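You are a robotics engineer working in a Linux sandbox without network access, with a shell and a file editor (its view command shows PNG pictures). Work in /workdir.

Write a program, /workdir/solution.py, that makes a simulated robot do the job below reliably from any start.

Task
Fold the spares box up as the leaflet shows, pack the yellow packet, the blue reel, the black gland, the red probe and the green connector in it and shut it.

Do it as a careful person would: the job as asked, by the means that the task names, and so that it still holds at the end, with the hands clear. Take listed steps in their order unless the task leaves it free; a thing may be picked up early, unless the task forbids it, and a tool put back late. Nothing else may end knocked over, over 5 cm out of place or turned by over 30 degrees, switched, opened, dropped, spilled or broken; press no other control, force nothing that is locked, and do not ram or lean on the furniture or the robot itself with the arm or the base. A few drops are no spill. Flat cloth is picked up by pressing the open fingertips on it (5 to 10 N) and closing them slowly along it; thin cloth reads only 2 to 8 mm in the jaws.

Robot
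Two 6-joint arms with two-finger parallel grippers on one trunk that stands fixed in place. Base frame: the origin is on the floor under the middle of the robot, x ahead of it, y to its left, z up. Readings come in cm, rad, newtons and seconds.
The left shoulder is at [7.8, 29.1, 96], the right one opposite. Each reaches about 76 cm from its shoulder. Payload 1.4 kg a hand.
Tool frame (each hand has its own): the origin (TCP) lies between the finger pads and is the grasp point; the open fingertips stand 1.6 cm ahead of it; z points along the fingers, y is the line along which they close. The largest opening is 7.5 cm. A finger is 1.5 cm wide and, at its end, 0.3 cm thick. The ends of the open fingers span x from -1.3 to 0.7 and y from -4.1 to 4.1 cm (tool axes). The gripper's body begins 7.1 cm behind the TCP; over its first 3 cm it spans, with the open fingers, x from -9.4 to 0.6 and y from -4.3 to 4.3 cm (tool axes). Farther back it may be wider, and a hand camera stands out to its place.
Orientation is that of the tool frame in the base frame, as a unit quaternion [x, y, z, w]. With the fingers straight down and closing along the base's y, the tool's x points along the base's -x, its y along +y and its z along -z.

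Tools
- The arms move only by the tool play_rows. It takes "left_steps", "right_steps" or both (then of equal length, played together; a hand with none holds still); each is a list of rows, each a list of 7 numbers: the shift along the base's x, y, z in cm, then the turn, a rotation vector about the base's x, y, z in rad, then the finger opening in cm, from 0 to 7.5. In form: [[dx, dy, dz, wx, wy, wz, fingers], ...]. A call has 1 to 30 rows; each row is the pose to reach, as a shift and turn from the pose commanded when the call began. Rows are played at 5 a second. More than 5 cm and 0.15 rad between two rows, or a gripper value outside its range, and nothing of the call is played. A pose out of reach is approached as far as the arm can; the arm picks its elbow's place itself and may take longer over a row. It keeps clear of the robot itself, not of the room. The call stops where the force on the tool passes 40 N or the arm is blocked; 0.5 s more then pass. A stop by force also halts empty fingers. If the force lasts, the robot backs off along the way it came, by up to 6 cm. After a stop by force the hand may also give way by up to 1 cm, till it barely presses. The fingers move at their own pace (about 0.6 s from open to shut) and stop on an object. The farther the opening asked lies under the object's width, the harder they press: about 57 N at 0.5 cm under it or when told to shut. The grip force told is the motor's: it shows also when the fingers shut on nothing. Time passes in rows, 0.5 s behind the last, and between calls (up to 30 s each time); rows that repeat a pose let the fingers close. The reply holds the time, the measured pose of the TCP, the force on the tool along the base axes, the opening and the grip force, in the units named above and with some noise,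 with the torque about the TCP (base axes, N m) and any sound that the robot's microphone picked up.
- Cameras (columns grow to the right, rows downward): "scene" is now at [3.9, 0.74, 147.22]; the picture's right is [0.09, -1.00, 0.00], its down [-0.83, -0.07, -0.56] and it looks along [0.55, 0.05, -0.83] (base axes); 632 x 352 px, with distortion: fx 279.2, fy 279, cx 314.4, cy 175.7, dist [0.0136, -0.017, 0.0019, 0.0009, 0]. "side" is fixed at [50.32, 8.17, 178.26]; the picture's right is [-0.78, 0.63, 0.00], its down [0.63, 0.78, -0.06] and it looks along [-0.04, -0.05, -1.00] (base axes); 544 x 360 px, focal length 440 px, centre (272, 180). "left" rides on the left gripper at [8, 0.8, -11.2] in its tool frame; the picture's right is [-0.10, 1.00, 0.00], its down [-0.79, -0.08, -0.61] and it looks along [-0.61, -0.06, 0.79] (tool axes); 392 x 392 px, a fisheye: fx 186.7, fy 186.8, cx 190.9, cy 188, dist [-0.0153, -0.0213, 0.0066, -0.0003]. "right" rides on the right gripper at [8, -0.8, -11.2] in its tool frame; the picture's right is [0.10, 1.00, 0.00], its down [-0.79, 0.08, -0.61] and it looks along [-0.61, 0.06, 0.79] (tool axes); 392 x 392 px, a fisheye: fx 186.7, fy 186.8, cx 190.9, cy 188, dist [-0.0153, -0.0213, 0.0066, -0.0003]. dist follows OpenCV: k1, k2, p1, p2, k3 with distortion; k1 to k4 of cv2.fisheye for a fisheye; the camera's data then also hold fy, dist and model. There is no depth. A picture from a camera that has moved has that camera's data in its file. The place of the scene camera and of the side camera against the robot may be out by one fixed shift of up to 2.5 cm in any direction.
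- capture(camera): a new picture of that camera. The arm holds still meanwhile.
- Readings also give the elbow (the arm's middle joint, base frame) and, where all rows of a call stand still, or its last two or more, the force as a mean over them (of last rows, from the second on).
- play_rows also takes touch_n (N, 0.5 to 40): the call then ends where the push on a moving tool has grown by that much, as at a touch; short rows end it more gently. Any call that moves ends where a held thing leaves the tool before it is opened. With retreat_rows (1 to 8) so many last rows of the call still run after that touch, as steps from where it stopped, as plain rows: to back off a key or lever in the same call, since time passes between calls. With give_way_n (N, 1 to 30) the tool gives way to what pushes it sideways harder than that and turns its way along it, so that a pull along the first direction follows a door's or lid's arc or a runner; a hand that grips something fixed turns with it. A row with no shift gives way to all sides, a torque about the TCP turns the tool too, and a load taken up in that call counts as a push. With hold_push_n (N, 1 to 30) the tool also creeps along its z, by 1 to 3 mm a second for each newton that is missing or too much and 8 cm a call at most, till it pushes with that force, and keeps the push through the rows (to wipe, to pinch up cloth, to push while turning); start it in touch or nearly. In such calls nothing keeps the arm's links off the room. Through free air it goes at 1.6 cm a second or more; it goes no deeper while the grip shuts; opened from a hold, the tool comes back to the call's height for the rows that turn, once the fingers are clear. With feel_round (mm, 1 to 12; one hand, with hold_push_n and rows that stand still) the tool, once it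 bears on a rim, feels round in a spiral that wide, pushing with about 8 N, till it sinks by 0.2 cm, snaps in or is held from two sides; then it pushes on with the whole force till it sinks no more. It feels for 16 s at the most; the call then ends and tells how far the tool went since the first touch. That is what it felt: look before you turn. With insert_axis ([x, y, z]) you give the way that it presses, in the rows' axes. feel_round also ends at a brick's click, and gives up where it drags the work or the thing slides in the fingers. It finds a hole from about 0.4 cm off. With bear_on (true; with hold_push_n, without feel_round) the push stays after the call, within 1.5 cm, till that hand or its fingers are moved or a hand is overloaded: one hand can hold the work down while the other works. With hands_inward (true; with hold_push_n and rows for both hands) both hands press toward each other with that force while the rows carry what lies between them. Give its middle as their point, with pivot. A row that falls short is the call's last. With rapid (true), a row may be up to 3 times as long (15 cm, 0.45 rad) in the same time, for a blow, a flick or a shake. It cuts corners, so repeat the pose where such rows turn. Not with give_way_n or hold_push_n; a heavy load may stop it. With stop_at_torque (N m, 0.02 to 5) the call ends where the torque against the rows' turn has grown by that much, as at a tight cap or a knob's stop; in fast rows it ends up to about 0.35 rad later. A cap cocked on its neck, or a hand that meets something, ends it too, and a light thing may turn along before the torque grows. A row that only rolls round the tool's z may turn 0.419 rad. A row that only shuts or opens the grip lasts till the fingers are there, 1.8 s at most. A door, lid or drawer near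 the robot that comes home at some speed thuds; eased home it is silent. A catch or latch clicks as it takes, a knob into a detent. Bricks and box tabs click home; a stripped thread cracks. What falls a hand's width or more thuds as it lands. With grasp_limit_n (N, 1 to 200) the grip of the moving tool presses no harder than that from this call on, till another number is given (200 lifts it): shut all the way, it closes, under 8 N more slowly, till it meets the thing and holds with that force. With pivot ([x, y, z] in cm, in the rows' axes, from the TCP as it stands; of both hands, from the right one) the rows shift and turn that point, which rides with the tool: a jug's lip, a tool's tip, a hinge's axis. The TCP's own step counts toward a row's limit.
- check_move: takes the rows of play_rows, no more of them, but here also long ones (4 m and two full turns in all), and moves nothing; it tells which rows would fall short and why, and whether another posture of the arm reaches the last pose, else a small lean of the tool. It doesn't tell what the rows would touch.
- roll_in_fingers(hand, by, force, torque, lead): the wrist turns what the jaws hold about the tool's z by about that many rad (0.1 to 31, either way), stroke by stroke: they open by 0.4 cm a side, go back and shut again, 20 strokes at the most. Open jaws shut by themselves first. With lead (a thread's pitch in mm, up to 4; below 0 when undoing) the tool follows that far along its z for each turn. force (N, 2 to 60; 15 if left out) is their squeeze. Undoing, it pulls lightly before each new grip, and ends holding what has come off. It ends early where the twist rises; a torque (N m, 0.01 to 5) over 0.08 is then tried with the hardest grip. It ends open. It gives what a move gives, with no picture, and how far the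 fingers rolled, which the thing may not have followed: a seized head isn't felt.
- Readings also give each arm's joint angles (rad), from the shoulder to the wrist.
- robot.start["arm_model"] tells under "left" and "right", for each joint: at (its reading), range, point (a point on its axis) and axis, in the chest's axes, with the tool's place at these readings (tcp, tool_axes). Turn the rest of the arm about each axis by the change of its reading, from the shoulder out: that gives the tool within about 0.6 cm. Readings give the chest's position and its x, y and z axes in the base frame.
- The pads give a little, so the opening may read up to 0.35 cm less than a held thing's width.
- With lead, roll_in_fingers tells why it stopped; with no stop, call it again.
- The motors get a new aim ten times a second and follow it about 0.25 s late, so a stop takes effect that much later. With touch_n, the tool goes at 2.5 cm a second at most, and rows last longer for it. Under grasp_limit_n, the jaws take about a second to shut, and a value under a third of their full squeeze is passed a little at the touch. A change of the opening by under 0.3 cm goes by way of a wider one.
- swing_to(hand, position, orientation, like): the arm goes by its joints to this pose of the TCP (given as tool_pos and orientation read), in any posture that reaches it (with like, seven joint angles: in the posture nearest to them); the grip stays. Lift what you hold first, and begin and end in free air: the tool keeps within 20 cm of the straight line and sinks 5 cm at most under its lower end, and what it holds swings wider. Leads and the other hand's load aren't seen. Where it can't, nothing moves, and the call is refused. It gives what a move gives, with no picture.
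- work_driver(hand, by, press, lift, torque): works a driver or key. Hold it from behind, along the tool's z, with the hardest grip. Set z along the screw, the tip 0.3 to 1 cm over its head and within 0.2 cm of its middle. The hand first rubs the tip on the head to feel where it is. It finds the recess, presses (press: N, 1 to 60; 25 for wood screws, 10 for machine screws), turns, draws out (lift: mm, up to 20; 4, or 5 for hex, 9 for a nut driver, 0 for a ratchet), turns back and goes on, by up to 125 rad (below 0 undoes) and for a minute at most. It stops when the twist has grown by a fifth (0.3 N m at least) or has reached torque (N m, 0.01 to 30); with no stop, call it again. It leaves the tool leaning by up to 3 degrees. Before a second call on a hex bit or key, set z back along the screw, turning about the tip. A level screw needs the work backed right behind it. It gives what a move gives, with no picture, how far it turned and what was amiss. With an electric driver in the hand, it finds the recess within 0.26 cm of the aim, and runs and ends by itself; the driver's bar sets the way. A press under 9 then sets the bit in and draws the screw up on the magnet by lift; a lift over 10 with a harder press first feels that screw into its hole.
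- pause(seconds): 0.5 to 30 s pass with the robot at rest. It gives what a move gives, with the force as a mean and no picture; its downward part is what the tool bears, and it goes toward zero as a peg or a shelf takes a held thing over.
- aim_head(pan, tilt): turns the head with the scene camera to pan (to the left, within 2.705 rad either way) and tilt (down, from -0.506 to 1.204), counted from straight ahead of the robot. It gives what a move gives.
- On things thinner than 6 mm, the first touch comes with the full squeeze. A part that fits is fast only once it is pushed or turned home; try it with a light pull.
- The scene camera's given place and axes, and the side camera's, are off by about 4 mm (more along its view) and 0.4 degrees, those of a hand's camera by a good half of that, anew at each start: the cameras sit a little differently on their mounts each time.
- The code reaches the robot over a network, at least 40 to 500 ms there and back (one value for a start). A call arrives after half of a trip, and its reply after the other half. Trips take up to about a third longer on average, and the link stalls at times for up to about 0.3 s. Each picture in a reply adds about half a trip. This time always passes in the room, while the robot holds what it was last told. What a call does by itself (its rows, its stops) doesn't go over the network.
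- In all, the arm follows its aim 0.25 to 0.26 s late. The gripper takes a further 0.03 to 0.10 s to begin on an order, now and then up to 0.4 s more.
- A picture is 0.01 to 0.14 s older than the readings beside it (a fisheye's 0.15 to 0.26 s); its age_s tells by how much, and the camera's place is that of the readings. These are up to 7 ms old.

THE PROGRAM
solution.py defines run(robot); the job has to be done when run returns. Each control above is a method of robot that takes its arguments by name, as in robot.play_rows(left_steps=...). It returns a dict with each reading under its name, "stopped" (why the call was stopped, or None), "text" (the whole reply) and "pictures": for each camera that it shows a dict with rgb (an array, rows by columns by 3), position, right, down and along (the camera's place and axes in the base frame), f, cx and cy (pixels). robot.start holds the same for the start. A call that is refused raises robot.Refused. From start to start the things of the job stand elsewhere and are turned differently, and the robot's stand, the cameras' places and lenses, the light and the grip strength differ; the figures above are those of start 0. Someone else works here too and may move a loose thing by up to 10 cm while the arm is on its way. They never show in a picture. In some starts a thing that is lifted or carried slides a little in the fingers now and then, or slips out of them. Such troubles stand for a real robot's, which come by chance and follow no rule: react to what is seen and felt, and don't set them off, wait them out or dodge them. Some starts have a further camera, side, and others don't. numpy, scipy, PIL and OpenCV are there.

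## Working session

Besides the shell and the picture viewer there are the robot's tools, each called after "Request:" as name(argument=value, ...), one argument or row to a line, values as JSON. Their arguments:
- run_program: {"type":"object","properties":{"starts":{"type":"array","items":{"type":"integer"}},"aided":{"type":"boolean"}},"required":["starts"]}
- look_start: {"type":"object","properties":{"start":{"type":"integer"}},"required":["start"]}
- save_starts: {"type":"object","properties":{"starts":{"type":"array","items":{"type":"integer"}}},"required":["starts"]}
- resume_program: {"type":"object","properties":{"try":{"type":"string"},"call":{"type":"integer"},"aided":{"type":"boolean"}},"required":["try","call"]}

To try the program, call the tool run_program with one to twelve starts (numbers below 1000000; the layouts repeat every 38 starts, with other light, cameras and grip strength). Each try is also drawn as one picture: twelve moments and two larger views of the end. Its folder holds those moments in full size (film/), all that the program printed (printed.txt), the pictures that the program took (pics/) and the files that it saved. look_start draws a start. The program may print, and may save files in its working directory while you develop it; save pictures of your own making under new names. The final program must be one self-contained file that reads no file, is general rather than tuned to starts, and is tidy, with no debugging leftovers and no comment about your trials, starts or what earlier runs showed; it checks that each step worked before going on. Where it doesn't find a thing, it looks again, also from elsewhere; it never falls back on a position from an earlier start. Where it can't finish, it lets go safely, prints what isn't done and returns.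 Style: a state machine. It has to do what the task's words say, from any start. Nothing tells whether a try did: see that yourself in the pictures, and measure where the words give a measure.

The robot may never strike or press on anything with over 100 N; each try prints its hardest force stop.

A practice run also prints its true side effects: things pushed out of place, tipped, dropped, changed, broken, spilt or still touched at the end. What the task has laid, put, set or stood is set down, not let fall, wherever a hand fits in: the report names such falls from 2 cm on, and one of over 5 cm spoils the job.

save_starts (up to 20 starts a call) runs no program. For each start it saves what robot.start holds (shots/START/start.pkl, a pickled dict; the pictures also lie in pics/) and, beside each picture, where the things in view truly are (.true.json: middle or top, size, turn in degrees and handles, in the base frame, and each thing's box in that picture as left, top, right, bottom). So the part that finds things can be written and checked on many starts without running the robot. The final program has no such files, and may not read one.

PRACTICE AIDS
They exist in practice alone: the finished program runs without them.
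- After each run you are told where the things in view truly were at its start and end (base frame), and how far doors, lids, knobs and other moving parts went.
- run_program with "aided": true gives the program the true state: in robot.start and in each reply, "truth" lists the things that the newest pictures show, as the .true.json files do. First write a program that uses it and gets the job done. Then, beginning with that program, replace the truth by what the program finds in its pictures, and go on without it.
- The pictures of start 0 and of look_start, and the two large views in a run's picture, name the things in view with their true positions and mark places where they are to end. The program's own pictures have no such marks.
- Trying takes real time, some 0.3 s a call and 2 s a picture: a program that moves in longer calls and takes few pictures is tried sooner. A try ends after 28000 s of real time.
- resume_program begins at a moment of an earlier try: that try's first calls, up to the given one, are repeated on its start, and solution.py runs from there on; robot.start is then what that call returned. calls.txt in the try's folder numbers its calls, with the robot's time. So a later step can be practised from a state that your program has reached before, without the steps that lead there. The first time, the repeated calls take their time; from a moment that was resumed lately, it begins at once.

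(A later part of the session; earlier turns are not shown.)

```bash
cd /workdir && cat p/1_geo.py p/2_arm.py
```

```text
"""Folds the spares box as its leaflet shows, packs five parts in it and shuts it.

Lengths are in cm, forces in N and angles in degrees (joints and rotation vectors in rad).
The box frame has its origin under the middle of the base, X toward the right side and Y toward the lid.
"""
import re
from collections import Counter
from dataclasses import dataclass, field, replace
from enum import Enum
from itertools import product

import cv2
import numpy as np
from scipy.optimize import least_squares
from scipy.spatial.transform import Rotation

TABLE = 72.0
CARD = 0.28


class Stopped(Exception):
    """A move was cut short: the hands have to back off and the step be judged anew."""


class Stuck(Exception):
    """A step cannot be done."""


# ------------------------------------------------------------------ geometry

X, Y, Z = np.eye(3)


def vec(*values):
    return np.array(values, float)


def norm(v):
    return np.linalg.norm(v, axis=-1)


def unit(v):
    return v / (norm(v)[..., None] + 1e-12)


def sind(angle):
    return np.sin(np.radians(angle))


def cosd(angle):
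    return np.cos(np.radians(angle))


def bearing(v):
    return np.degrees(np.arctan2(v[1], v[0]))


def wrap(angle):
    return (angle + 180) % 360 - 180


def rotation(vector):
    return cv2.Rodrigues(np.array(vector, float))[0]


def turn(axis, angle):
    return rotation(unit(axis) * np.radians(angle))


def rotvec(R):
    return Rotation.from_matrix(R).as_rotvec()


def pose(R=None, position=(0, 0, 0)):
    T = np.eye(4)
    T[:3, 3] = position
    if R is not None:
        T[:3, :3] = R
    return T


def table_pose(x, y, yaw):
    return pose(turn(Z, yaw), (x, y, TABLE))


def inverse(T):
    return pose(T[:3, :3].T, -T[:3, :3].T @ T[:3, 3])


def apply(T, points):
    return np.asarray(points, float) @ T[:3, :3].T + T[:3, 3]


def nudge(change):
    """The pose change made of a shift and a rotation vector."""
    return pose(rotation(change[3:6]), change[:3])


def difference(A, B):
    """The shift and the rotation vector from pose A to pose B."""
    return np.r_[B[:3, 3] - A[:3, 3], rotvec(B[:3, :3] @ A[:3, :3].T)]


def blend(A, B, share):
    change = difference(A, B) * share
    return pose(rotation(change[3:]) @ A[:3, :3], A[:3, 3] + change[:3])


def tool_axes(along, closing):
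    """The orientation with the fingers pointing along one direction and closing along the other."""
    z = unit(along)
    y = unit(closing - z * (closing @ z))
    return np.array([np.cross(y, z), y, z]).T


def facing(azimuth, tilt=0, lean=0):
    """Fingers down, camera behind them as seen along the azimuth; tilt lifts them forward, lean sideways."""
    return turn(Z, azimuth) @ turn(Y, -tilt) @ turn(X, lean) @ np.diag([-1.0, 1.0, -1.0])


# ------------------------------------------------------------------ arms

JOINT_LOW = vec(-2.583, -1.536, 0.035, -1.536, 0.035, -2.059)
JOINT_HIGH = vec(3.019, 2.059, 3.054, 1.536, 3.107, 2.059)
SERVO_STIFFNESS = vec(80, 80, 80, 10, 10, 10)                    # N m per rad
JOINT_FLEX = np.radians([0.15, 0.04, 0.06, 0.48, 0.48, 0.48])    # rad per N m, unseen by the motors
WIDE = 7.5
TIP = vec(0.15, 0, 1.58)


def lattice(xs, ys, zs):
    return np.array(list(product(xs, ys, zs)), float)


# The hand above its fingers, as centres of small balls in the tool frame.
HAND = np.vstack([lattice((-8.4, -6.4, -4.4, -2.4, -0.4), (-3.5, -1.2, 1.2, 3.5), (-8, -10)),
                  lattice((-6.4, -2.4), (-2, 2), (-12, -14.5, -17, -19.5)),
                  lattice((7.5, 9), (-1, 1), (-11, -13)), lattice((0, 2.5, 5), (0,), (-14,)),
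                  lattice((-5, -7), (0,), (-5.5,))])
HAND_AND_FINGERS = np.vstack([HAND, lattice((-0.3,), (0,), (1, -1, -3, -5)), lattice((-2.5,), (0,), (-2.5, -5))])


def finger_section(back):
    """The corners of the shut fingers that far behind their tips, from TIP."""
    half = np.interp(back, (0, 1.58, 3.58, 7.1), (0.3, 0.7, 1.3, 2.3))
    slant = np.interp(back, (0, 1.58, 4.1, 5.8, 7.1), (-0.4, -2, -4, -6, -9.5))
    return lattice((0.7, slant), (half, -half), (TIP[2] - back,)) - TIP


FINGERS = np.vstack([finger_section(back) for back in np.arange(0, 7.1, 0.2)])


@dataclass
class Way:
    """A waypoint: the true tool pose, the opening and the force to exert at a point of the tool."""
    pose: np.ndarray
    gap: float = None
    push: np.ndarray = field(default_factory=lambda: np.zeros(3))
    at: np.ndarray = field(default_factory=TIP.copy)

    @classmethod
    def to(cls, point, R, gap=None, push=(0, 0, 0), at=TIP):
        return cls(pose(R, point - R @ at), gap, np.array(push, float), at)

    def moved(self, shift, gap=None):
        """The same waypoint, shifted and without force."""
        return Way(pose(None, shift) @ self.pose, self.gap if gap is None else gap, at=self.at)

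    @property
    def point(self):
        return apply(self.pose, self.at)


class Chain:
    """The kinematics of one arm as its motors see it."""

    def __init__(self, model, side):
        moving = [0, 1, 3, 4, 5, 6]
        chest = pose(None, (0, 0, 96))
        u, _, vt = np.linalg.svd(np.array(model['tool_axes']).T)
        self.side = side
        self.shoulder = vec(6, 30 * side, 96)
        self.zero = np.array(model['at'])[moving]
        self.points = apply(chest, np.array(model['point'])[moving])
        self.axes = unit(np.array(model['axis'])[moving])
        self.tool = chest @ pose(u @ vt, model['tcp'])

    def forward(self, q):
        """The tool pose and each joint's place and axis."""
        T, points, axes = np.eye(4), [], []
        for point, axis, angle in zip(self.points, self.axes, q - self.zero):
            points.append(apply(T, point))
            axes.append(T[:3, :3] @ axis)
            R = rotation(axis * angle)
            T = T @ pose(R, point - R @ point)
        return T @ self.tool, np.array(points), np.array(axes)

    def backward(self, T):
        """The joint angles for tool poses, and how much reach is left over."""
        x, y, z, p = (T[..., :3, k] for k in range(4))
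        wrist = p - 16.63 * z - 4.4 * x - self.shoulder
        azimuth = np.arctan2(wrist[..., 1], wrist[..., 0])
        c, s = np.cos(azimuth), np.sin(azimuth)
        pitch = np.arctan2(-z[..., 2], z[..., 0] * c + z[..., 1] * s)
        pitch = np.where(pitch < -np.pi / 2, pitch + 2 * np.pi, pitch)
        out = np.hypot(wrist[..., 0], wrist[..., 1]) - 2 - 7.4 * np.cos(pitch)
        up = wrist[..., 2] + 7.4 * np.sin(pitch)
        upper, fore, span = 26.4, 25.22, np.hypot(out, up)
        bend = np.arccos(np.clip((span ** 2 - upper ** 2 - fore ** 2) / (2 * upper * fore), -1, 1))
        shoulder = np.pi / 2 - np.arctan2(up, out) - np.arctan2(fore * np.sin(bend), upper + fore * np.cos(bend))
        elbow = bend + 0.2402
        yaw = np.arcsin(np.clip(z[..., 1] * c - z[..., 0] * s, -1, 1))
        normal = np.stack([np.sin(pitch) * c, np.sin(pitch) * s, np.cos(pitch)], -1)
        roll = np.arctan2((y * normal).sum(-1), -(x * normal).sum(-1))
        q = np.stack([-self.side * azimuth, shoulder, elbow, pitch + np.pi / 2 - shoulder - elbow,
                      np.pi / 2 + self.side * yaw, -self.side * roll], -1)
        return q, np.minimum(upper + fore - span, 15 * np.minimum(q - JOINT_LOW, JOINT_HIGH - q).min(-1))

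    def torques(self, q, loads):
        """The joint torques in N m from loads given as (link, point, force)."""
        _, points, axes = self.forward(q)
        return sum((axes * np.cross(point - points, force)).sum(1) * (np.arange(6) <= link)
                   for link, point, force in loads) / 100

    def flex(self, q, push, at):
        """How far the links bend under their weight and under a push of the tool."""
        T, points, _ = self.forward(q)
        return JOINT_FLEX * self.torques(q, [(1, points[1:3].mean(0), -14.7 * Z), (2, points[2:4].mean(0), -9.8 * Z),
                                             (3, points[4], -7.8 * Z), (5, apply(T, (-3, 0, -10)), -8.8 * Z),
                                             (5, apply(T, at), -push)])

    def displaced(self, T, q, change):
        return self.forward(q + change)[0] @ inverse(self.forward(q)[0]) @ T


class Arm:
    """One arm, moved in true poses: its calibration, its give and its friction are made up for here."""

    # The likely size of its errors: six joint offsets, the camera's mount, the shoulder's place and tilt.
    ERRORS = np.r_[np.radians([1, 1, 1, 2.5, 2.5, 2.5]), 0.3, 0.3, 0.4, np.radians([0.3] * 3), [1.5] * 3,
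                   np.radians([1, 1])]

    def __init__(self, rig, name, side):
        self.rig, self.name, self.side = rig, name, side
        self.chain = Chain(rig.readings['arm_model'][name], side)
        self.set_errors(np.zeros(len(self.ERRORS)))
        self.trim = np.zeros(6)
        self.command, self.opening = self.reading(), min(WIDE, self.gap)
        self.adrift = True      # the commanded pose is only roughly known
        self.other = None

    def set_errors(self, errors):
        shoulder = pose(None, self.chain.shoulder)
        self.offsets, self.mount = errors[:6], nudge(errors[6:12])
        self.base = shoulder @ nudge(np.r_[errors[12:], 0]) @ inverse(shoulder)

    def read(self, what):
        return self.rig.readings[f'{self.name}_{what}']

    @property
    def gap(self):
        return self.read('finger_gap')

    def reading(self):
        return pose(Rotation.from_quat(self.read('orientation')).as_matrix(), self.read('tool_pos'))

    def pose(self, push=np.zeros(3), reading=None):
        """Where the tool truly is."""
        T = self.reading() if reading is None else reading
        q = self.chain.backward(T)[0]
        return self.base @ self.chain.displaced(T, q, self.offsets + self.chain.flex(q, push, TIP))

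    def joints(self, T):
        return self.chain.backward(inverse(self.base) @ T)[0]

    def aim(self, way):
        """The pose to command so that the tool comes to the waypoint and pushes as asked."""
        T, q = inverse(self.base) @ way.pose, self.joints(way.pose)
        load = self.chain.torques(q, [(5, apply(T, way.at), way.push)])
        change = self.trim - self.offsets - self.chain.flex(q, way.push, way.at) + load / SERVO_STIFFNESS
        return self.chain.displaced(T, q, change)

    def margin(self, ways):
        """The least room left by reach, joint ranges, the robot's body, the table and the other hand."""
        poses = np.array([way.pose for way in ways])
        margin = self.chain.backward(inverse(self.base) @ poses)[1].min()
        if margin < -1:
            return margin
        margin = min(margin, self.chain.backward(np.array([self.aim(way) for way in ways]))[1].min())
        hand = np.vstack([apply(T, HAND) for T in poses])
        margin = min(margin, np.maximum(hand[:, 0] - 17.5, hand[:, 2] - 91).min(), hand[:, 2].min() - TABLE - 1.5)
        mine = np.vstack([apply(T, HAND_AND_FINGERS) for T in poses])
        return min(margin, norm(mine[:, None] - apply(self.other.pose(), HAND_AND_FINGERS)).min() - 2.5)

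    def choose(self, plan, options, enough=1.5):
        """The first option whose waypoints leave enough room, or else the one that leaves most."""
        self.trim = np.zeros(6)
        best, most = None, -np.inf
        for option in options:
            margin = self.margin(plan(*option))
            if margin > most:
                best, most = option, margin
            if most >= enough:
                break
        return best, most

    def plan(self, plan, options, enough=1.5):
        return plan(*self.choose(plan, options, enough)[0])

    def go(self, *ways, **options):
        return self.rig.move({self: ways}, **options)

    def grip(self, gap, **options):
        """Moves only the fingers."""
        return self.rig.move({self: [Way(None, gap)]}, **options)

    def settle(self, way):
        """Goes to a waypoint in free air and trims away what friction leaves."""
        self.go(way, hold=1)
        for _ in range(4):
            T = self.pose()
            if norm(apply(T, way.at) - way.point) < 0.15 and norm(difference(T, way.pose)[3:]) < 0.02:
                break
            self.trim = np.clip(self.trim + 0.8 * (self.joints(way.pose) - self.joints(T)), -0.04, 0.04)
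            self.go(way, hold=1)

    def resync(self):
        """Makes the commanded pose known again; for free air."""
        self.command = T = self.reading()
        try:
            self.rig.take(self.rig.robot.swing_to(
                hand=self.name, position=T[:3, 3].tolist(), like=self.read('joint angles'),
                orientation=Rotation.from_matrix(T[:3, :3]).as_quat().tolist()))
            self.adrift = False
        except self.rig.robot.Refused:
            pass

    def aloft(self, T, height):
        """The pose lifted to the height and tilted as far as it takes to stay in reach."""
        T = pose(None, Z * max(0, height - apply(T, TIP)[2])) @ T
        for _ in range(14):
            if self.chain.backward(inverse(self.base) @ T)[1] > 1.2:
                break
            outward = unit((T[:3, 3] - self.chain.shoulder) * (1, 1, 0))
            T = pose(rotation(np.cross(outward, Z) * 0.05) @ T[:3, :3], T[:3, 3])
        return T

    def route(self, way, height):
        """Waypoints up, across by the joints and down to the goal."""
        self.trim = np.zeros(6)
        start, end = self.aloft(self.pose(), height), self.aloft(way.pose, height)
        first, last = self.joints(start), self.joints(end)
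        shares = np.linspace(0, 1, int(np.abs(last - first).max() / 0.25) + 2)[1:-1]
        between = [self.aloft(self.base @ self.chain.forward(first + (last - first) * share)[0], height)
                   for share in shares]
        return [Way(T) for T in (start, *between)] + [Way(end, way.gap), way]

    def travel(self, way, height=None):
        self.rig.travel({self: way}, height)


class Rig:
    """The robot: its readings, its two arms and its cameras."""

    def __init__(self, robot):
        self.robot, self.readings = robot, dict(robot.start)
        self.arms = self.left, self.right = Arm(self, 'left', 1), Arm(self, 'right', -1)
        self.left.other, self.right.other = self.right, self.left
        self.head = np.eye(4)
        self.headroom = TABLE + 12      # fingertips at this height pass over all that is on the table
        self.clicks = 0

    def take(self, reply):
        self.readings.update(reply)
        self.clicks += len(re.findall('click', reply['text'].lower()))
        return reply

    def pause(self, seconds):
        self.take(self.robot.pause(seconds=seconds))

    def view(self, arm=None):
        """A new picture from a hand's camera, or else from the head's."""
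        camera = arm.name if arm else 'scene'
        view = View(self.take(self.robot.capture(camera=camera))['pictures'][camera], arm)
        view.pose = self.camera_pose(view)
        return view

    def camera_pose(self, view):
        if view.arm is None:
            return view.nominal @ self.head
        return view.arm.pose(reading=view.reading) @ view.arm.mount @ inverse(view.reading) @ view.nominal

    def travel(self, goals, height=None):
        routes = {}
        for arm, way in goals.items():
            routes[arm] = arm.route(way, height or self.headroom)
            if arm.adrift:
                arm.go(routes[arm][0], hold=1)
                arm.resync()
        self.move(routes, step=4)

    @staticmethod
    def rows(paths, step, ramp):
        """Cuts paths into rows short enough to be played: the waypoint's number and each arm's pose and opening."""
        rows, now = [], {arm: (arm.command, arm.opening) for arm in paths}
        for number in range(max(len(path) for path in paths.values())):
            goal, count = {}, 1
            for arm, path in paths.items():
                way, (T, gap) = path[min(number, len(path) - 1)], now[arm]
                goal[arm] = (T if way.pose is None else arm.aim(way), gap if way.gap is None else way.gap)
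                change = difference(T, goal[arm][0])
                count = max(count, norm(change[:3]) / step, norm(change[3:]) / 0.135,
                            ramp * abs(goal[arm][1] - gap) / 0.9)
            for share in np.linspace(0, 1, int(np.ceil(count)) + 1)[1:]:
                row = {}
                for arm in paths:
                    gap = now[arm][1] + (goal[arm][1] - now[arm][1]) * (share if ramp else 1)
                    last = rows[-1][1][arm][1] if rows else arm.opening
                    # A very small change of the opening would go by way of a wider one.
                    row[arm] = (blend(now[arm][0], goal[arm][0], share), last if abs(gap - last) < 0.33 else gap)
                rows.append((number, row))
            now = goal
        return rows

    def move(self, paths, step=3.0, hold=0, ramp=False, **options):
        """Plays the arms' paths together. Returns the number of the waypoint at which a held thing
        left the fingers, or None; raises Stopped when a hand ran into something."""
        rows = self.rows(paths, step, ramp)
        rows += rows[-1:] * hold
        for start in range(0, len(rows), 30):
            part = rows[start:start + 30]
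            steps = {f'{arm.name}_steps': [[*difference(arm.command, row[arm][0]).tolist(),
                                            float(np.clip(row[arm][1], 0, WIDE))] for _, row in part] for arm in paths}
            reply = self.take(self.robot.play_rows(**steps, **options))
            for arm in paths:
                arm.command, arm.opening = part[-1][1][arm]
                arm.adrift |= any('reach' in key for key in reply)
            if reply['stopped']:
                found = re.search(r'row (\d+)', reply['stopped'])
                number, row = part[min(int(found.group(1)), len(part)) - 1 if found else -1]
                for arm in self.arms:
                    arm.command, arm.adrift = arm.reading(), True
                    arm.opening = row[arm][1] if arm in row else arm.opening
                if 'left the tool' in reply['stopped']:
                    return number
                raise Stopped(reply['stopped'])
        return None
```

```bash
cd /workdir && cat src/ops3.py && cat solution.py
```

```text
from ops2 import *
def hold(g,arm,p,tilt=30,F=20,narrow=False):
    B=g.box(); P=app(B,p); R=inward(B,arm,tilt); at=V(.6,0,1.58)
    if narrow: R=R@turn(Z_,-90*SIDE[arm.name]); at=TIP
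    W=[way(P+Z_*8,R,0,at=at),way(P+Z_*.8,R,0,at=at),way(P,R,0,-Z_*F,at)]; print(' <%.1f>'%arm.margin(W),end='')
    arm.travel(W[0]); arm.settle(W[1]); arm.go(Way(frame(None,-Z_*.5)@W[2].T),step=.4); arm.go(W[2],hold=1,step=.4,grasp_limit_n=200); print('  hold',arm.get('force'),app(inv(B),arm.point(at)))
    return W
def over(g,arm,name,hinge,out,L,M,top,F,wait=5):
    g.watch(name); B=g.box(); th0=g.now(name); o=B[:3,:3]@V(*out,0); ax=np.cross(Z_,o); ax*=np.sign(ax[1])*SIDE[arm.name]*(out[1]==0); H=app(B,V(*hinge,.14))
    def make(tilt,away,roll):
        z=-Z_-o*np.tan(np.radians(tilt))-ax*np.tan(np.radians(away)); R=axes(z,np.cross(o,Z_))@turn(Z_,roll)
        W=[contact(H,o,Z_,L,t,R,M*min(1,(t-th0+5)/40)*(.5+.5*t/130)) for t in np.linspace(th0,135,10)]; s=frame(None,o*1.5)@W[0].T
        for t in (.5,1):
            w=contact(H,o,Z_,L,135+(top-135)*t,R,0); w.push=W[9].push*(1-t)+t*F*unit(-Z_-o*np.tan(np.radians((180-top)/2))); W.append(w)
        return [Way(frame(None,Z_*8)@s,0),Way(s)]+W+[contact(H,o,Z_,L,135,R,M*.6)]+[Way(frame(None,Z_*.3)@contact(H,o,Z_,L,t,R,0).T) for t in (120,100,85)]+[Way(frame(None,Z_*5+o)@contact(H,o,Z_,L,85,R,0).T)]
    W=make(*pick(arm,make,[(t,a,r) for t in ((10,0,-10,-20) if out[1]==0 else (25,)) for a in (18,8) for r in ((0,180,30,-30,150,-150,60,-60,120,-120,90,-90) if out[1]==0 else (90,-90))]))
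    arm.settle(Way(frame(None,Z_*.7)@W[1].T)); arm.go(*W[1:14],step=1,hold=1); g.snap('side'); g.watch(name); print(' peak %.0f'%g.now(name),arm.get('force'),end='')
    g.take(g.r.pause(seconds=wait)); arm.trim=np.zeros(6); arm.go(*W[14:],step=1.5,hold=1); g.snap('side'); print('\n',name,g.angles())
def ear(g,arm,sx,sy,shut=.9,log=0):
    name='%s %s ear'%('right' if sx>0 else 'left','back' if sy>0 else 'front'); side=name.split()[0]+' side'; g.watch(side,name); B=g.box()
    f0=g.now(name); out=B[:3,0]*sx
    def turned(lean_,tilt,roll):
        R=turn(np.cross(out,Z_),-tilt)@inward(B,arm,lean_); return R@turn(Z_,roll*np.sign(-R[:,1]@out))
    def lead(o): return (FINGERS[:4*18]@turned(*o[:3]).T@-out).max()
    def make(lean_,tilt,roll,late):
        def W(f,r,n,gap,up=0,F=0):
            t=np.clip((f-35)/55,0,1); R=turned(lean_,tilt+(late-tilt)*t,roll*(1-t)); sg=-np.sign(inward(B,arm,0)[:,1]@out)
            d=V(-sx*sind(f),sy*cosd(f),0); N=V(sx*cosd(f),sy*sind(f),0)
            return way(app(B,V(sx*9.15,sy*6.83,1.2+t+up)+d*r+N*n),R,gap,-B[:3,:3]@N*F,V(.15,sg*gap/2,1.58))
        A=[W(f0,4.9,2.4,0,5.5),W(f0,4.9,2.4,0)]+[W(f,4.9,.7,0,0,1.5) for f in np.linspace(f0,50,5)]
        A+=[W(f,r,n,gap,0,1.5) for f,r,n,gap in ((70,4.7,.8,3),(90,4.4,1,6),(110,4.2,.8,5.4),(130,4,.6,3.9))]
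        mid=lambda gap,y=3.5,x=0,up=0:way(app(B,V(sx*(9.15-gap/2+.3-x),sy*y,2.2+up)),turned(lean_,late,0),gap)
        return A+[mid(2.6,3.8),mid(shut),mid(shut,3.5,.6),mid(2.2,3.8,.7),mid(3.3,4.8,.7),mid(3.8,6.2,.7),mid(3.8,7.5,.6),mid(3.8,8.8,.3),mid(3.8,9,0,4.5)]
    opts=[(l,t,r,e) for l in (30,22) for t in (20,12,5,-3) for r in (0,30,60,90) for e in (0,-8,8)]
    opts=[o for o in opts if lead(o)<.8]; opts.sort(key=lambda o:max(lead(o),.62)+o[2]/3000+abs(o[3])/100); o=choose(arm,make,opts,1.2); W=make(*o)
    arm.travel(W[0]); arm.settle(W[1]); arm.go(*W[2:13],step=1.3,hold=6,grasp_limit_n=25,ramp=True)
    arm.go(*W[13:],step=1.5,ramp=True); g.snap('side'); g.watch(name,side); print(name,'%.0f %.0f'%(g.now(name),g.now(side)),g.angles())
def front(g,arm,M=.2,r=3.2):
    g.watch('front wall','inner wall','wall top'); B=g.box(); Y=B[:3,1]
    def make(sg,t0):
        def R(t): return axes(Y*sind(t)-Z_*cosd(t),sg*Y)
        def W(y,z,t,gap=0,Fy=0,Fz=0): return way(app(B,(0,y,z)),R(t),gap,Y*Fy-Z_*Fz,V(.15,sg*(gap/2+.15),1.58))
        A=[W(-20,6,t0),W(-19.5,.6,t0),W(-16.5,.6,t0)]
        L=[W(-7.15-r*cosd(a),.14+r*sind(a),t0,gap,1.5*sind(a),-1.5*cosd(a)) for a,r,gap in ((15,8.8,0),(30,8.5,0),(45,8.2,0),(60,8,1.5),(75,8,2.5),(90,8,3.5))]
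        O=[W(-5.5,7.8,t0,4.6,2,.5),W(-4.6,7.2,t0,5.4,1.3,2.5)]
        for a,slack,Fy,Fz in ((75,.5,.5,4.5),(90,.4,0,6.5),(105,.2,0,7.5),(120,0,1,7),(135,0,2.5,6),(150,0,3,5),(165,0,3,4)):
            wt=np.interp(a,(0,90,180),(0,20,70)); y=-7.3+.65*sind(wt)+r*sind(a)+.25*cosd(a); z=5.27+.65*cosd(wt)+r*cosd(a)+.15*sind(a); t=np.interp(a,(85,135,160),(t0,15,0))
            O.append(W(y,z,t,(y+7.45)/cosd(t)-.15+slack,Fy,Fz))
        return A+L+O+[W(-6.2,2.2,0,1),W(-5.6,2.2,0,2.5),W(-5.6,8,0,2.5)]
    W=make(*choose(arm,make,[(sg,t) for t in (35,30) for sg in (1,-1)]))
    def say(k): g.snap('scene'); print(k,[round(g.now(n)) if 'spares box '+n in g.fresh else '?' for n in ('front wall','wall top','inner wall','left side','right side','left front ear','right front ear')],g.T['spares box']['centre'],arm.get('force'),arm.gap,arm.get('finger_force'),app(inv(B),arm.point(w.at))-app(inv(B)@w.T,w.at))
    arm.travel(W[0]); arm.go(W[1],hold=1,step=1.5); arm.go(*W[2:10],step=1.5,ramp=True)
    for k,w in enumerate(W[10:-2]):
        arm.go(w,step=1.2,hold=1,grasp_limit_n=60,ramp=True); say(k)
    arm.go(Way(None,0),hold=3); say('sq'); g.snap(arm.name)
    arm.go(W[-2],hold=1); arm.go(W[-1]); g.snap('side'); print('rel',g.angles())
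def chain(bw,lid,s,n=0):
    a=bw+lid; return V(0,7.15+5.12*cosd(bw)+s*cosd(a)+n*sind(a),.14+5.12*sind(bw)+s*sind(a)-n*cosd(a))
def lift_lid(g,arm):
    g.watch('lid flap'); B=g.box(); Y=B[:3,1]
    def make(sg):
        def W(bw,lid,gap,up=0,n=2.6):
            t=(bw+lid)*.8; return way(app(B,chain(bw,lid,13.3,-n-up)),axes(Y*sind(t)-Z_*cosd(t),sg*Y),gap)
        return [W(0,0,4,6),W(0,0,4),W(0,0,0),W(10,3,0),W(22,8,0),W(38,17,0),W(16,6,0),W(16,6,4),W(16,6,4,5)]
    W=make(*choose(arm,make,[(1,),(-1,)])); arm.travel(W[0]); arm.settle(W[1]); arm.go(W[2],hold=4,grasp_limit_n=15); arm.go(*W[3:6],step=2,hold=1); g.snap('side'); print('lifted',g.angles())
    arm.go(W[6],step=2); arm.go(W[7],hold=1); arm.go(W[8]); g.snap('side'); print('lid',g.angles())
def push_lid(g,arm,states,back=True,each=False,begin=True):
    B=g.box(); Y=B[:3,1]
    def make(sg):
        W=[]
        for bw,lid,F in states:
            a=bw+lid; t=np.interp(a,(30,90,180),(45,35,10)); W.append(way(app(B,chain(bw,lid,np.interp(a,(10,60),(12,11.3)),np.interp(a,(10,60),(1.2,.3)))),axes(-Y*sind(t)-Z_*cosd(t),sg*Y),0,F*(-Y*sind(a)+Z_*cosd(a))))
        return [Way(frame(None,Y*4+Z_*6)@W[0].T,0),Way(frame(None,Y*3)@W[0].T)]+W
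    W=make(*choose(arm,make,[(1,),(-1,)]))
    if begin: arm.travel(W[0]); arm.go(W[1])
    for w in W[2:]:
        arm.go(w,step=2,hold=1)
        if each: g.snap('scene'); print('  ',g.angles(),arm.get('force'),app(inv(B),arm.point())-app(inv(B)@w.T,w.at))
    return W
def front(g,arm,r=3.2):
    g.watch('front wall','inner wall','wall top'); B=g.box(); Y=B[:3,1]
    def make(sg,t0):
        def R(t): return axes(Y*sind(t)-Z_*cosd(t),sg*Y)
        def W(y,z,t,gap=0,Fy=0,Fz=0): return way(app(B,(0,y,z)),R(t),gap,Y*Fy-Z_*Fz,V(.15,sg*(gap/2+.15),1.58))
        A=[W(-20,6,t0),W(-19.5,.6,t0),W(-16.5,.6,t0)]
        L=[W(-7.15-r*cosd(a),.14+r*sind(a),t0,gap,1.5*sind(a),-1.5*cosd(a)) for a,r,gap in ((15,8.8,0),(30,8.5,0),(45,8.2,0),(60,8,1.5),(75,8,2.5),(90,8,3.5))]
        O=[W(-5.5,7.8,t0,4.6,2,.5),W(-4.6,7.2,t0,5.4,1.3,2.5)]
        for a,slack,Fy,Fz in ((75,.5,.5,4.5),(90,.4,0,6),(105,.2,0,7.5),(120,0,0,7.5),(135,0,0,6.5),(150,0,0,5)):
            wt=min(a,90); y=-7.3+.65*sind(wt)+r*sind(a)+.25*cosd(a); z=5.27+.65*cosd(wt)+r*cosd(a)+.15*sind(a); t=np.interp(a,(85,135,150),(t0,12,3))
            O.append(W(y,z,t,(y+7.45)/cosd(t)-.15+slack,Fy,Fz))
        return A+L+O+[W(-6.25,2.2,0,.9),W(-5.6,2.2,0,2.5),W(-5.6,8,0,2.5)]
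    W=make(*choose(arm,make,[(sg,t) for t in (35,30) for sg in (1,-1)]))
    def say(k): g.snap('scene'); print(k,[round(g.now(n)) if 'spares box '+n in g.fresh else '?' for n in ('front wall','wall top','inner wall','left side','right side','left front ear','right front ear')],g.T['spares box']['centre'],arm.get('force'),arm.gap,arm.get('finger_force'),app(inv(B),arm.point()))
    arm.travel(W[0]); arm.go(W[1],hold=1,step=1.5); arm.go(*W[2:10],step=1.2,ramp=True,grasp_limit_n=200)
    for k in (10,12,14): arm.go(*W[k:k+2],step=1.2,ramp=True,hold=1); say(k)
    for k in range(3):
        ok=arm.go(Way(W[-3].T,0),hold=5,step=.4); say('sq')
        if ok: break
    g.snap(arm.name); arm.go(W[-2],hold=1); arm.go(W[-1]); g.snap('side'); g.watch('inner wall'); print('rel',g.angles())
def press(g,arm,P,R,F=20,at=TIP):
    W=[way(P+Z_*8,R,0,at=at),way(P+Z_*.8,R,0,at=at),way(P,R,0,-Z_*F,at)]; print(' <%.1f %.1f>'%(arm.margin(W),apart(arm,W)),end='')
    arm.travel(W[0]); arm.settle(W[1]); arm.go(Way(frame(None,-Z_*.5)@W[2].T),step=.4); arm.go(W[2],hold=1,step=.4,grasp_limit_n=200); print('  hold',arm.get('force'),app(inv(g.box()),arm.point(at)))
    return W
def letgo(arm):
    T=arm.pose(); arm.go(Way(frame(None,Z_*.8)@T),Way(frame(None,Z_*8)@T))
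def lift_lid(g,arm):
    g.watch('lid flap'); B=g.box()
    def make(sx,l0):
        def W(bw,lid,gap,up=0): return way(app(B,chain(bw,lid,8.7,-1.6-up)+X_*sx*(8.5-.3*(gap>0))),inward(B,arm,l0-(bw+lid)*.8),gap)
        return [W(0,0,4,6),W(0,0,4),W(0,0,0),W(10,3,0),W(22,8,0),W(42,20,0),W(16,6,0),W(16,6,4),W(16,6,4,5)]
    W=make(*choose(arm,make,[(sx,l) for l in (25,15) for sx in (1,-1)])); arm.travel(W[0]); arm.settle(W[1]); arm.go(W[2],hold=4,grasp_limit_n=15); arm.go(*W[3:6],step=2,hold=1); g.snap('side'); print('lifted',g.angles())
    arm.go(W[6],step=2); arm.go(W[7],hold=1); arm.go(W[8]); g.snap('side'); print('lid',g.angles())
def push_lid(g,arm,states,X=0,each=False,begin=True):
    B=g.box(); Y=B[:3,1]
    def make(sg):
        W=[]
        for bw,lid,F in states:
            a=bw+lid; t=np.interp(a,(30,90,180),(45,40,25)); W.append(way(app(B,X_*X+chain(bw,lid,np.interp(a,(10,60,140,180),(12,11.3,11,9.5)),np.interp(a,(10,60),(1.2,.3)))),axes(-Y*sind(t)-Z_*cosd(t),sg*Y),0,F*(-Y*sind(a)+Z_*cosd(a))))
        return [Way(frame(None,Y*4+Z_*6)@W[0].T,0),Way(frame(None,Y*3)@W[0].T)]+W
    W=make(*choose(arm,make,[(1,),(-1,)]))
    if begin: arm.travel(W[0]); arm.go(W[1])
    for w in W[2:]:
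        arm.go(w,step=2,hold=1)
        if each: g.snap('scene'); print('  ',g.angles(),arm.get('force'),app(inv(B),arm.point())-app(inv(B)@w.T,w.at))
    return W
EYE=frame(axes(V(-.61,0,.79),Y_),(8,0,-11.2))
def views(g,arm,B):
    sg=SIDE[arm.name]; W=[]
    for Y,az,tilt,side,d in ((6,-30,0,0,36),(0,-60,10,20,30),(6,-95,0,0,30),(10,-100,-25,-15,30),(6,-70,-30,10,28),(6,-20,-25,-20,30),(0,10,-20,20,30),(6,55,-10,0,30),(10,60,10,-25,30),(6,10,20,0,32),(6,-30,15,-30,30),(6,-30,-10,25,26)):
        R=lean(az*sg,tilt,0,side*sg); c=app(B,(0,Y,0)); best=None
        for k in range(12):
            p=c-R@EYE[:3,2]*d-R@EYE[:3,3]; p[2]=max(p[2],84); p+=unit(V(30,25*sg,p[2])-p)*k*1.5; w=Way(frame(R,p),7.5)
            if arm.margin([w])>1 and apart(arm,[w])>2: best=w; break
        if best: W.append(best)
    return W
def collect(g):
    out=[]; park(g); out.append(('scene',g.snap('scene'),dict(g.st,pictures=None))); B=g.box()
    for arm in g.arms:
        W=views(g,arm,B); print(arm.name,len(W))
        for w in W:
            arm.travel(w,84); arm.go(w,hold=1); out.append((arm.name,g.snap(arm.name),dict(g.st,pictures=None)))
        for Y,tilt in ((0,0),(0,30),(12,10)):
            P=app(B,(0,Y,.28)); d=P-V(6,30*SIDE[arm.name],0); R=lean(np.degrees(np.arctan2(d[1],d[0])),tilt)
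            if arm.margin([way(P,R)])<.5: continue
            arm.travel(way(P+Z_*5,R,0)); arm.go(way(P+Z_*2.5,R,0),hold=1)
            for z in np.arange(2,-3.1,-.5):
                arm.go(way(P+Z_*z,R,0),hold=1); out.append(('touch',arm.name,dict(g.st,pictures=None)))
                if arm.get('force')[2]>10: break
            arm.go(way(P+Z_*5,R,0))
        park(g,arm)
    out.append(('scene',g.snap('scene'),dict(g.st,pictures=None)))
    pickle.dump(out,open('views.pkl','wb'))
import sys,os,time; sys.path.insert(0,'/workdir/src')
from ops3 import *
def run(robot):
    print(time.ctime(),os.getcwd())
    try:
        if '33' in os.getcwd()[-3:] or os.getcwd()=='/workdir': main(robot)
        else: collect(Rig(robot,0))
    finally: print(time.ctime(),'\n'*3000)
def main(robot):
    g=Rig(robot,33); park(g)
    carry(g,'yellow packet',50,36); park(g); g.snap('side'); drag(g,38.5,6,190); park(g); g.snap('side')
    first(g,[g.left],'wall top',(0,-12.1),(0,-1),5.75,goal=14)
    for n,sx in (('left',-1),('right',1)):
        first(g,[g.left],n+' side',(9.15*sx,0),(sx,0),5.1,(0,-2,2,-4,4))
    park(g); g.snap('side')
    W=hold(g,g.right,V(0,9.5,.28)); over(g,g.left,'left side',(-9.15,-3),(-1,0),5.1,.18,155,19,8)
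    g.right.go(W[1],W[0]); park(g); g.snap('side')
    W=hold(g,g.left,V(0,-9.5,.28)); over(g,g.right,'right side',(9.15,3),(1,0),5.1,.18,150,15,8)
    g.left.go(W[1],W[0]); park(g); g.snap('side'); shift(g,g.left,1,40,0,180); park(g); g.snap('side')
    W=hold(g,g.left,V(0,-10.5,.28))
    ear(g,g.right,1,1); ear(g,g.right,-1,1)
    g.left.go(W[1],W[0]); park(g); g.snap('side')
    W=hold(g,g.right,V(0,4.5,.28))
    ear(g,g.left,-1,-1); ear(g,g.left,1,-1)
    front(g,g.left); letgo(g.right); park(g); g.snap('side'); print(g.angles())
    for n,sx in (('left',-1),('right',1)):
        first(g,[g.right],n+' lid wing',(8.68*sx,20.5),(sx,0),4.27,(0,-1.5,1.5))
    first(g,[g.right],'lid flap',(0,25.57),(0,1),4.33,(0,-3,3))
    park(g); g.snap('side'); hold(g,g.left,V(0,10.5,.28),22)
    for n,sx in (('left',-1),('right',1)):
        over(g,g.right,n+' lid wing',(8.68*sx,21),(sx,0),4.27,.16,172,9,4)
    letgo(g.left); park(g); g.snap('side'); hold(g,g.left,V(0,14.5,.28),30)
    over(g,g.right,'lid flap',(0,25.57),(0,1),4.33,.2,174,10,4)
    letgo(g.left); park(g); g.snap('side'); lift_lid(g,g.right); park(g); g.snap('side'); B=g.box(); Y=B[:3,1]
    if g.now('wall top')<70: return
    z=-Z_*cosd(35)+Y*sind(35); press(g,g.left,app(B,(-4,-6.85,5.41)),axes(z,np.cross(z,Y)),12,V(-.3,0,1.58)); g.snap('scene'); print(g.angles())
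    bw,lid=g.now('back wall'),g.now('lid')
    W=push_lid(g,g.right,[(bw,lid,0),(28,12,.5),(40,18,1),(60,36,1.5),(72,55,2),(77,68,2),(81,81,2),(86,88,3),(90,92,4)],2,each=True)
    g.snap('left'); g.snap('right'); letgo(g.right); g.snap('scene'); print(g.angles()); letgo(g.left); park(g); g.snap('side'); print(g.angles(),time.ctime())
```

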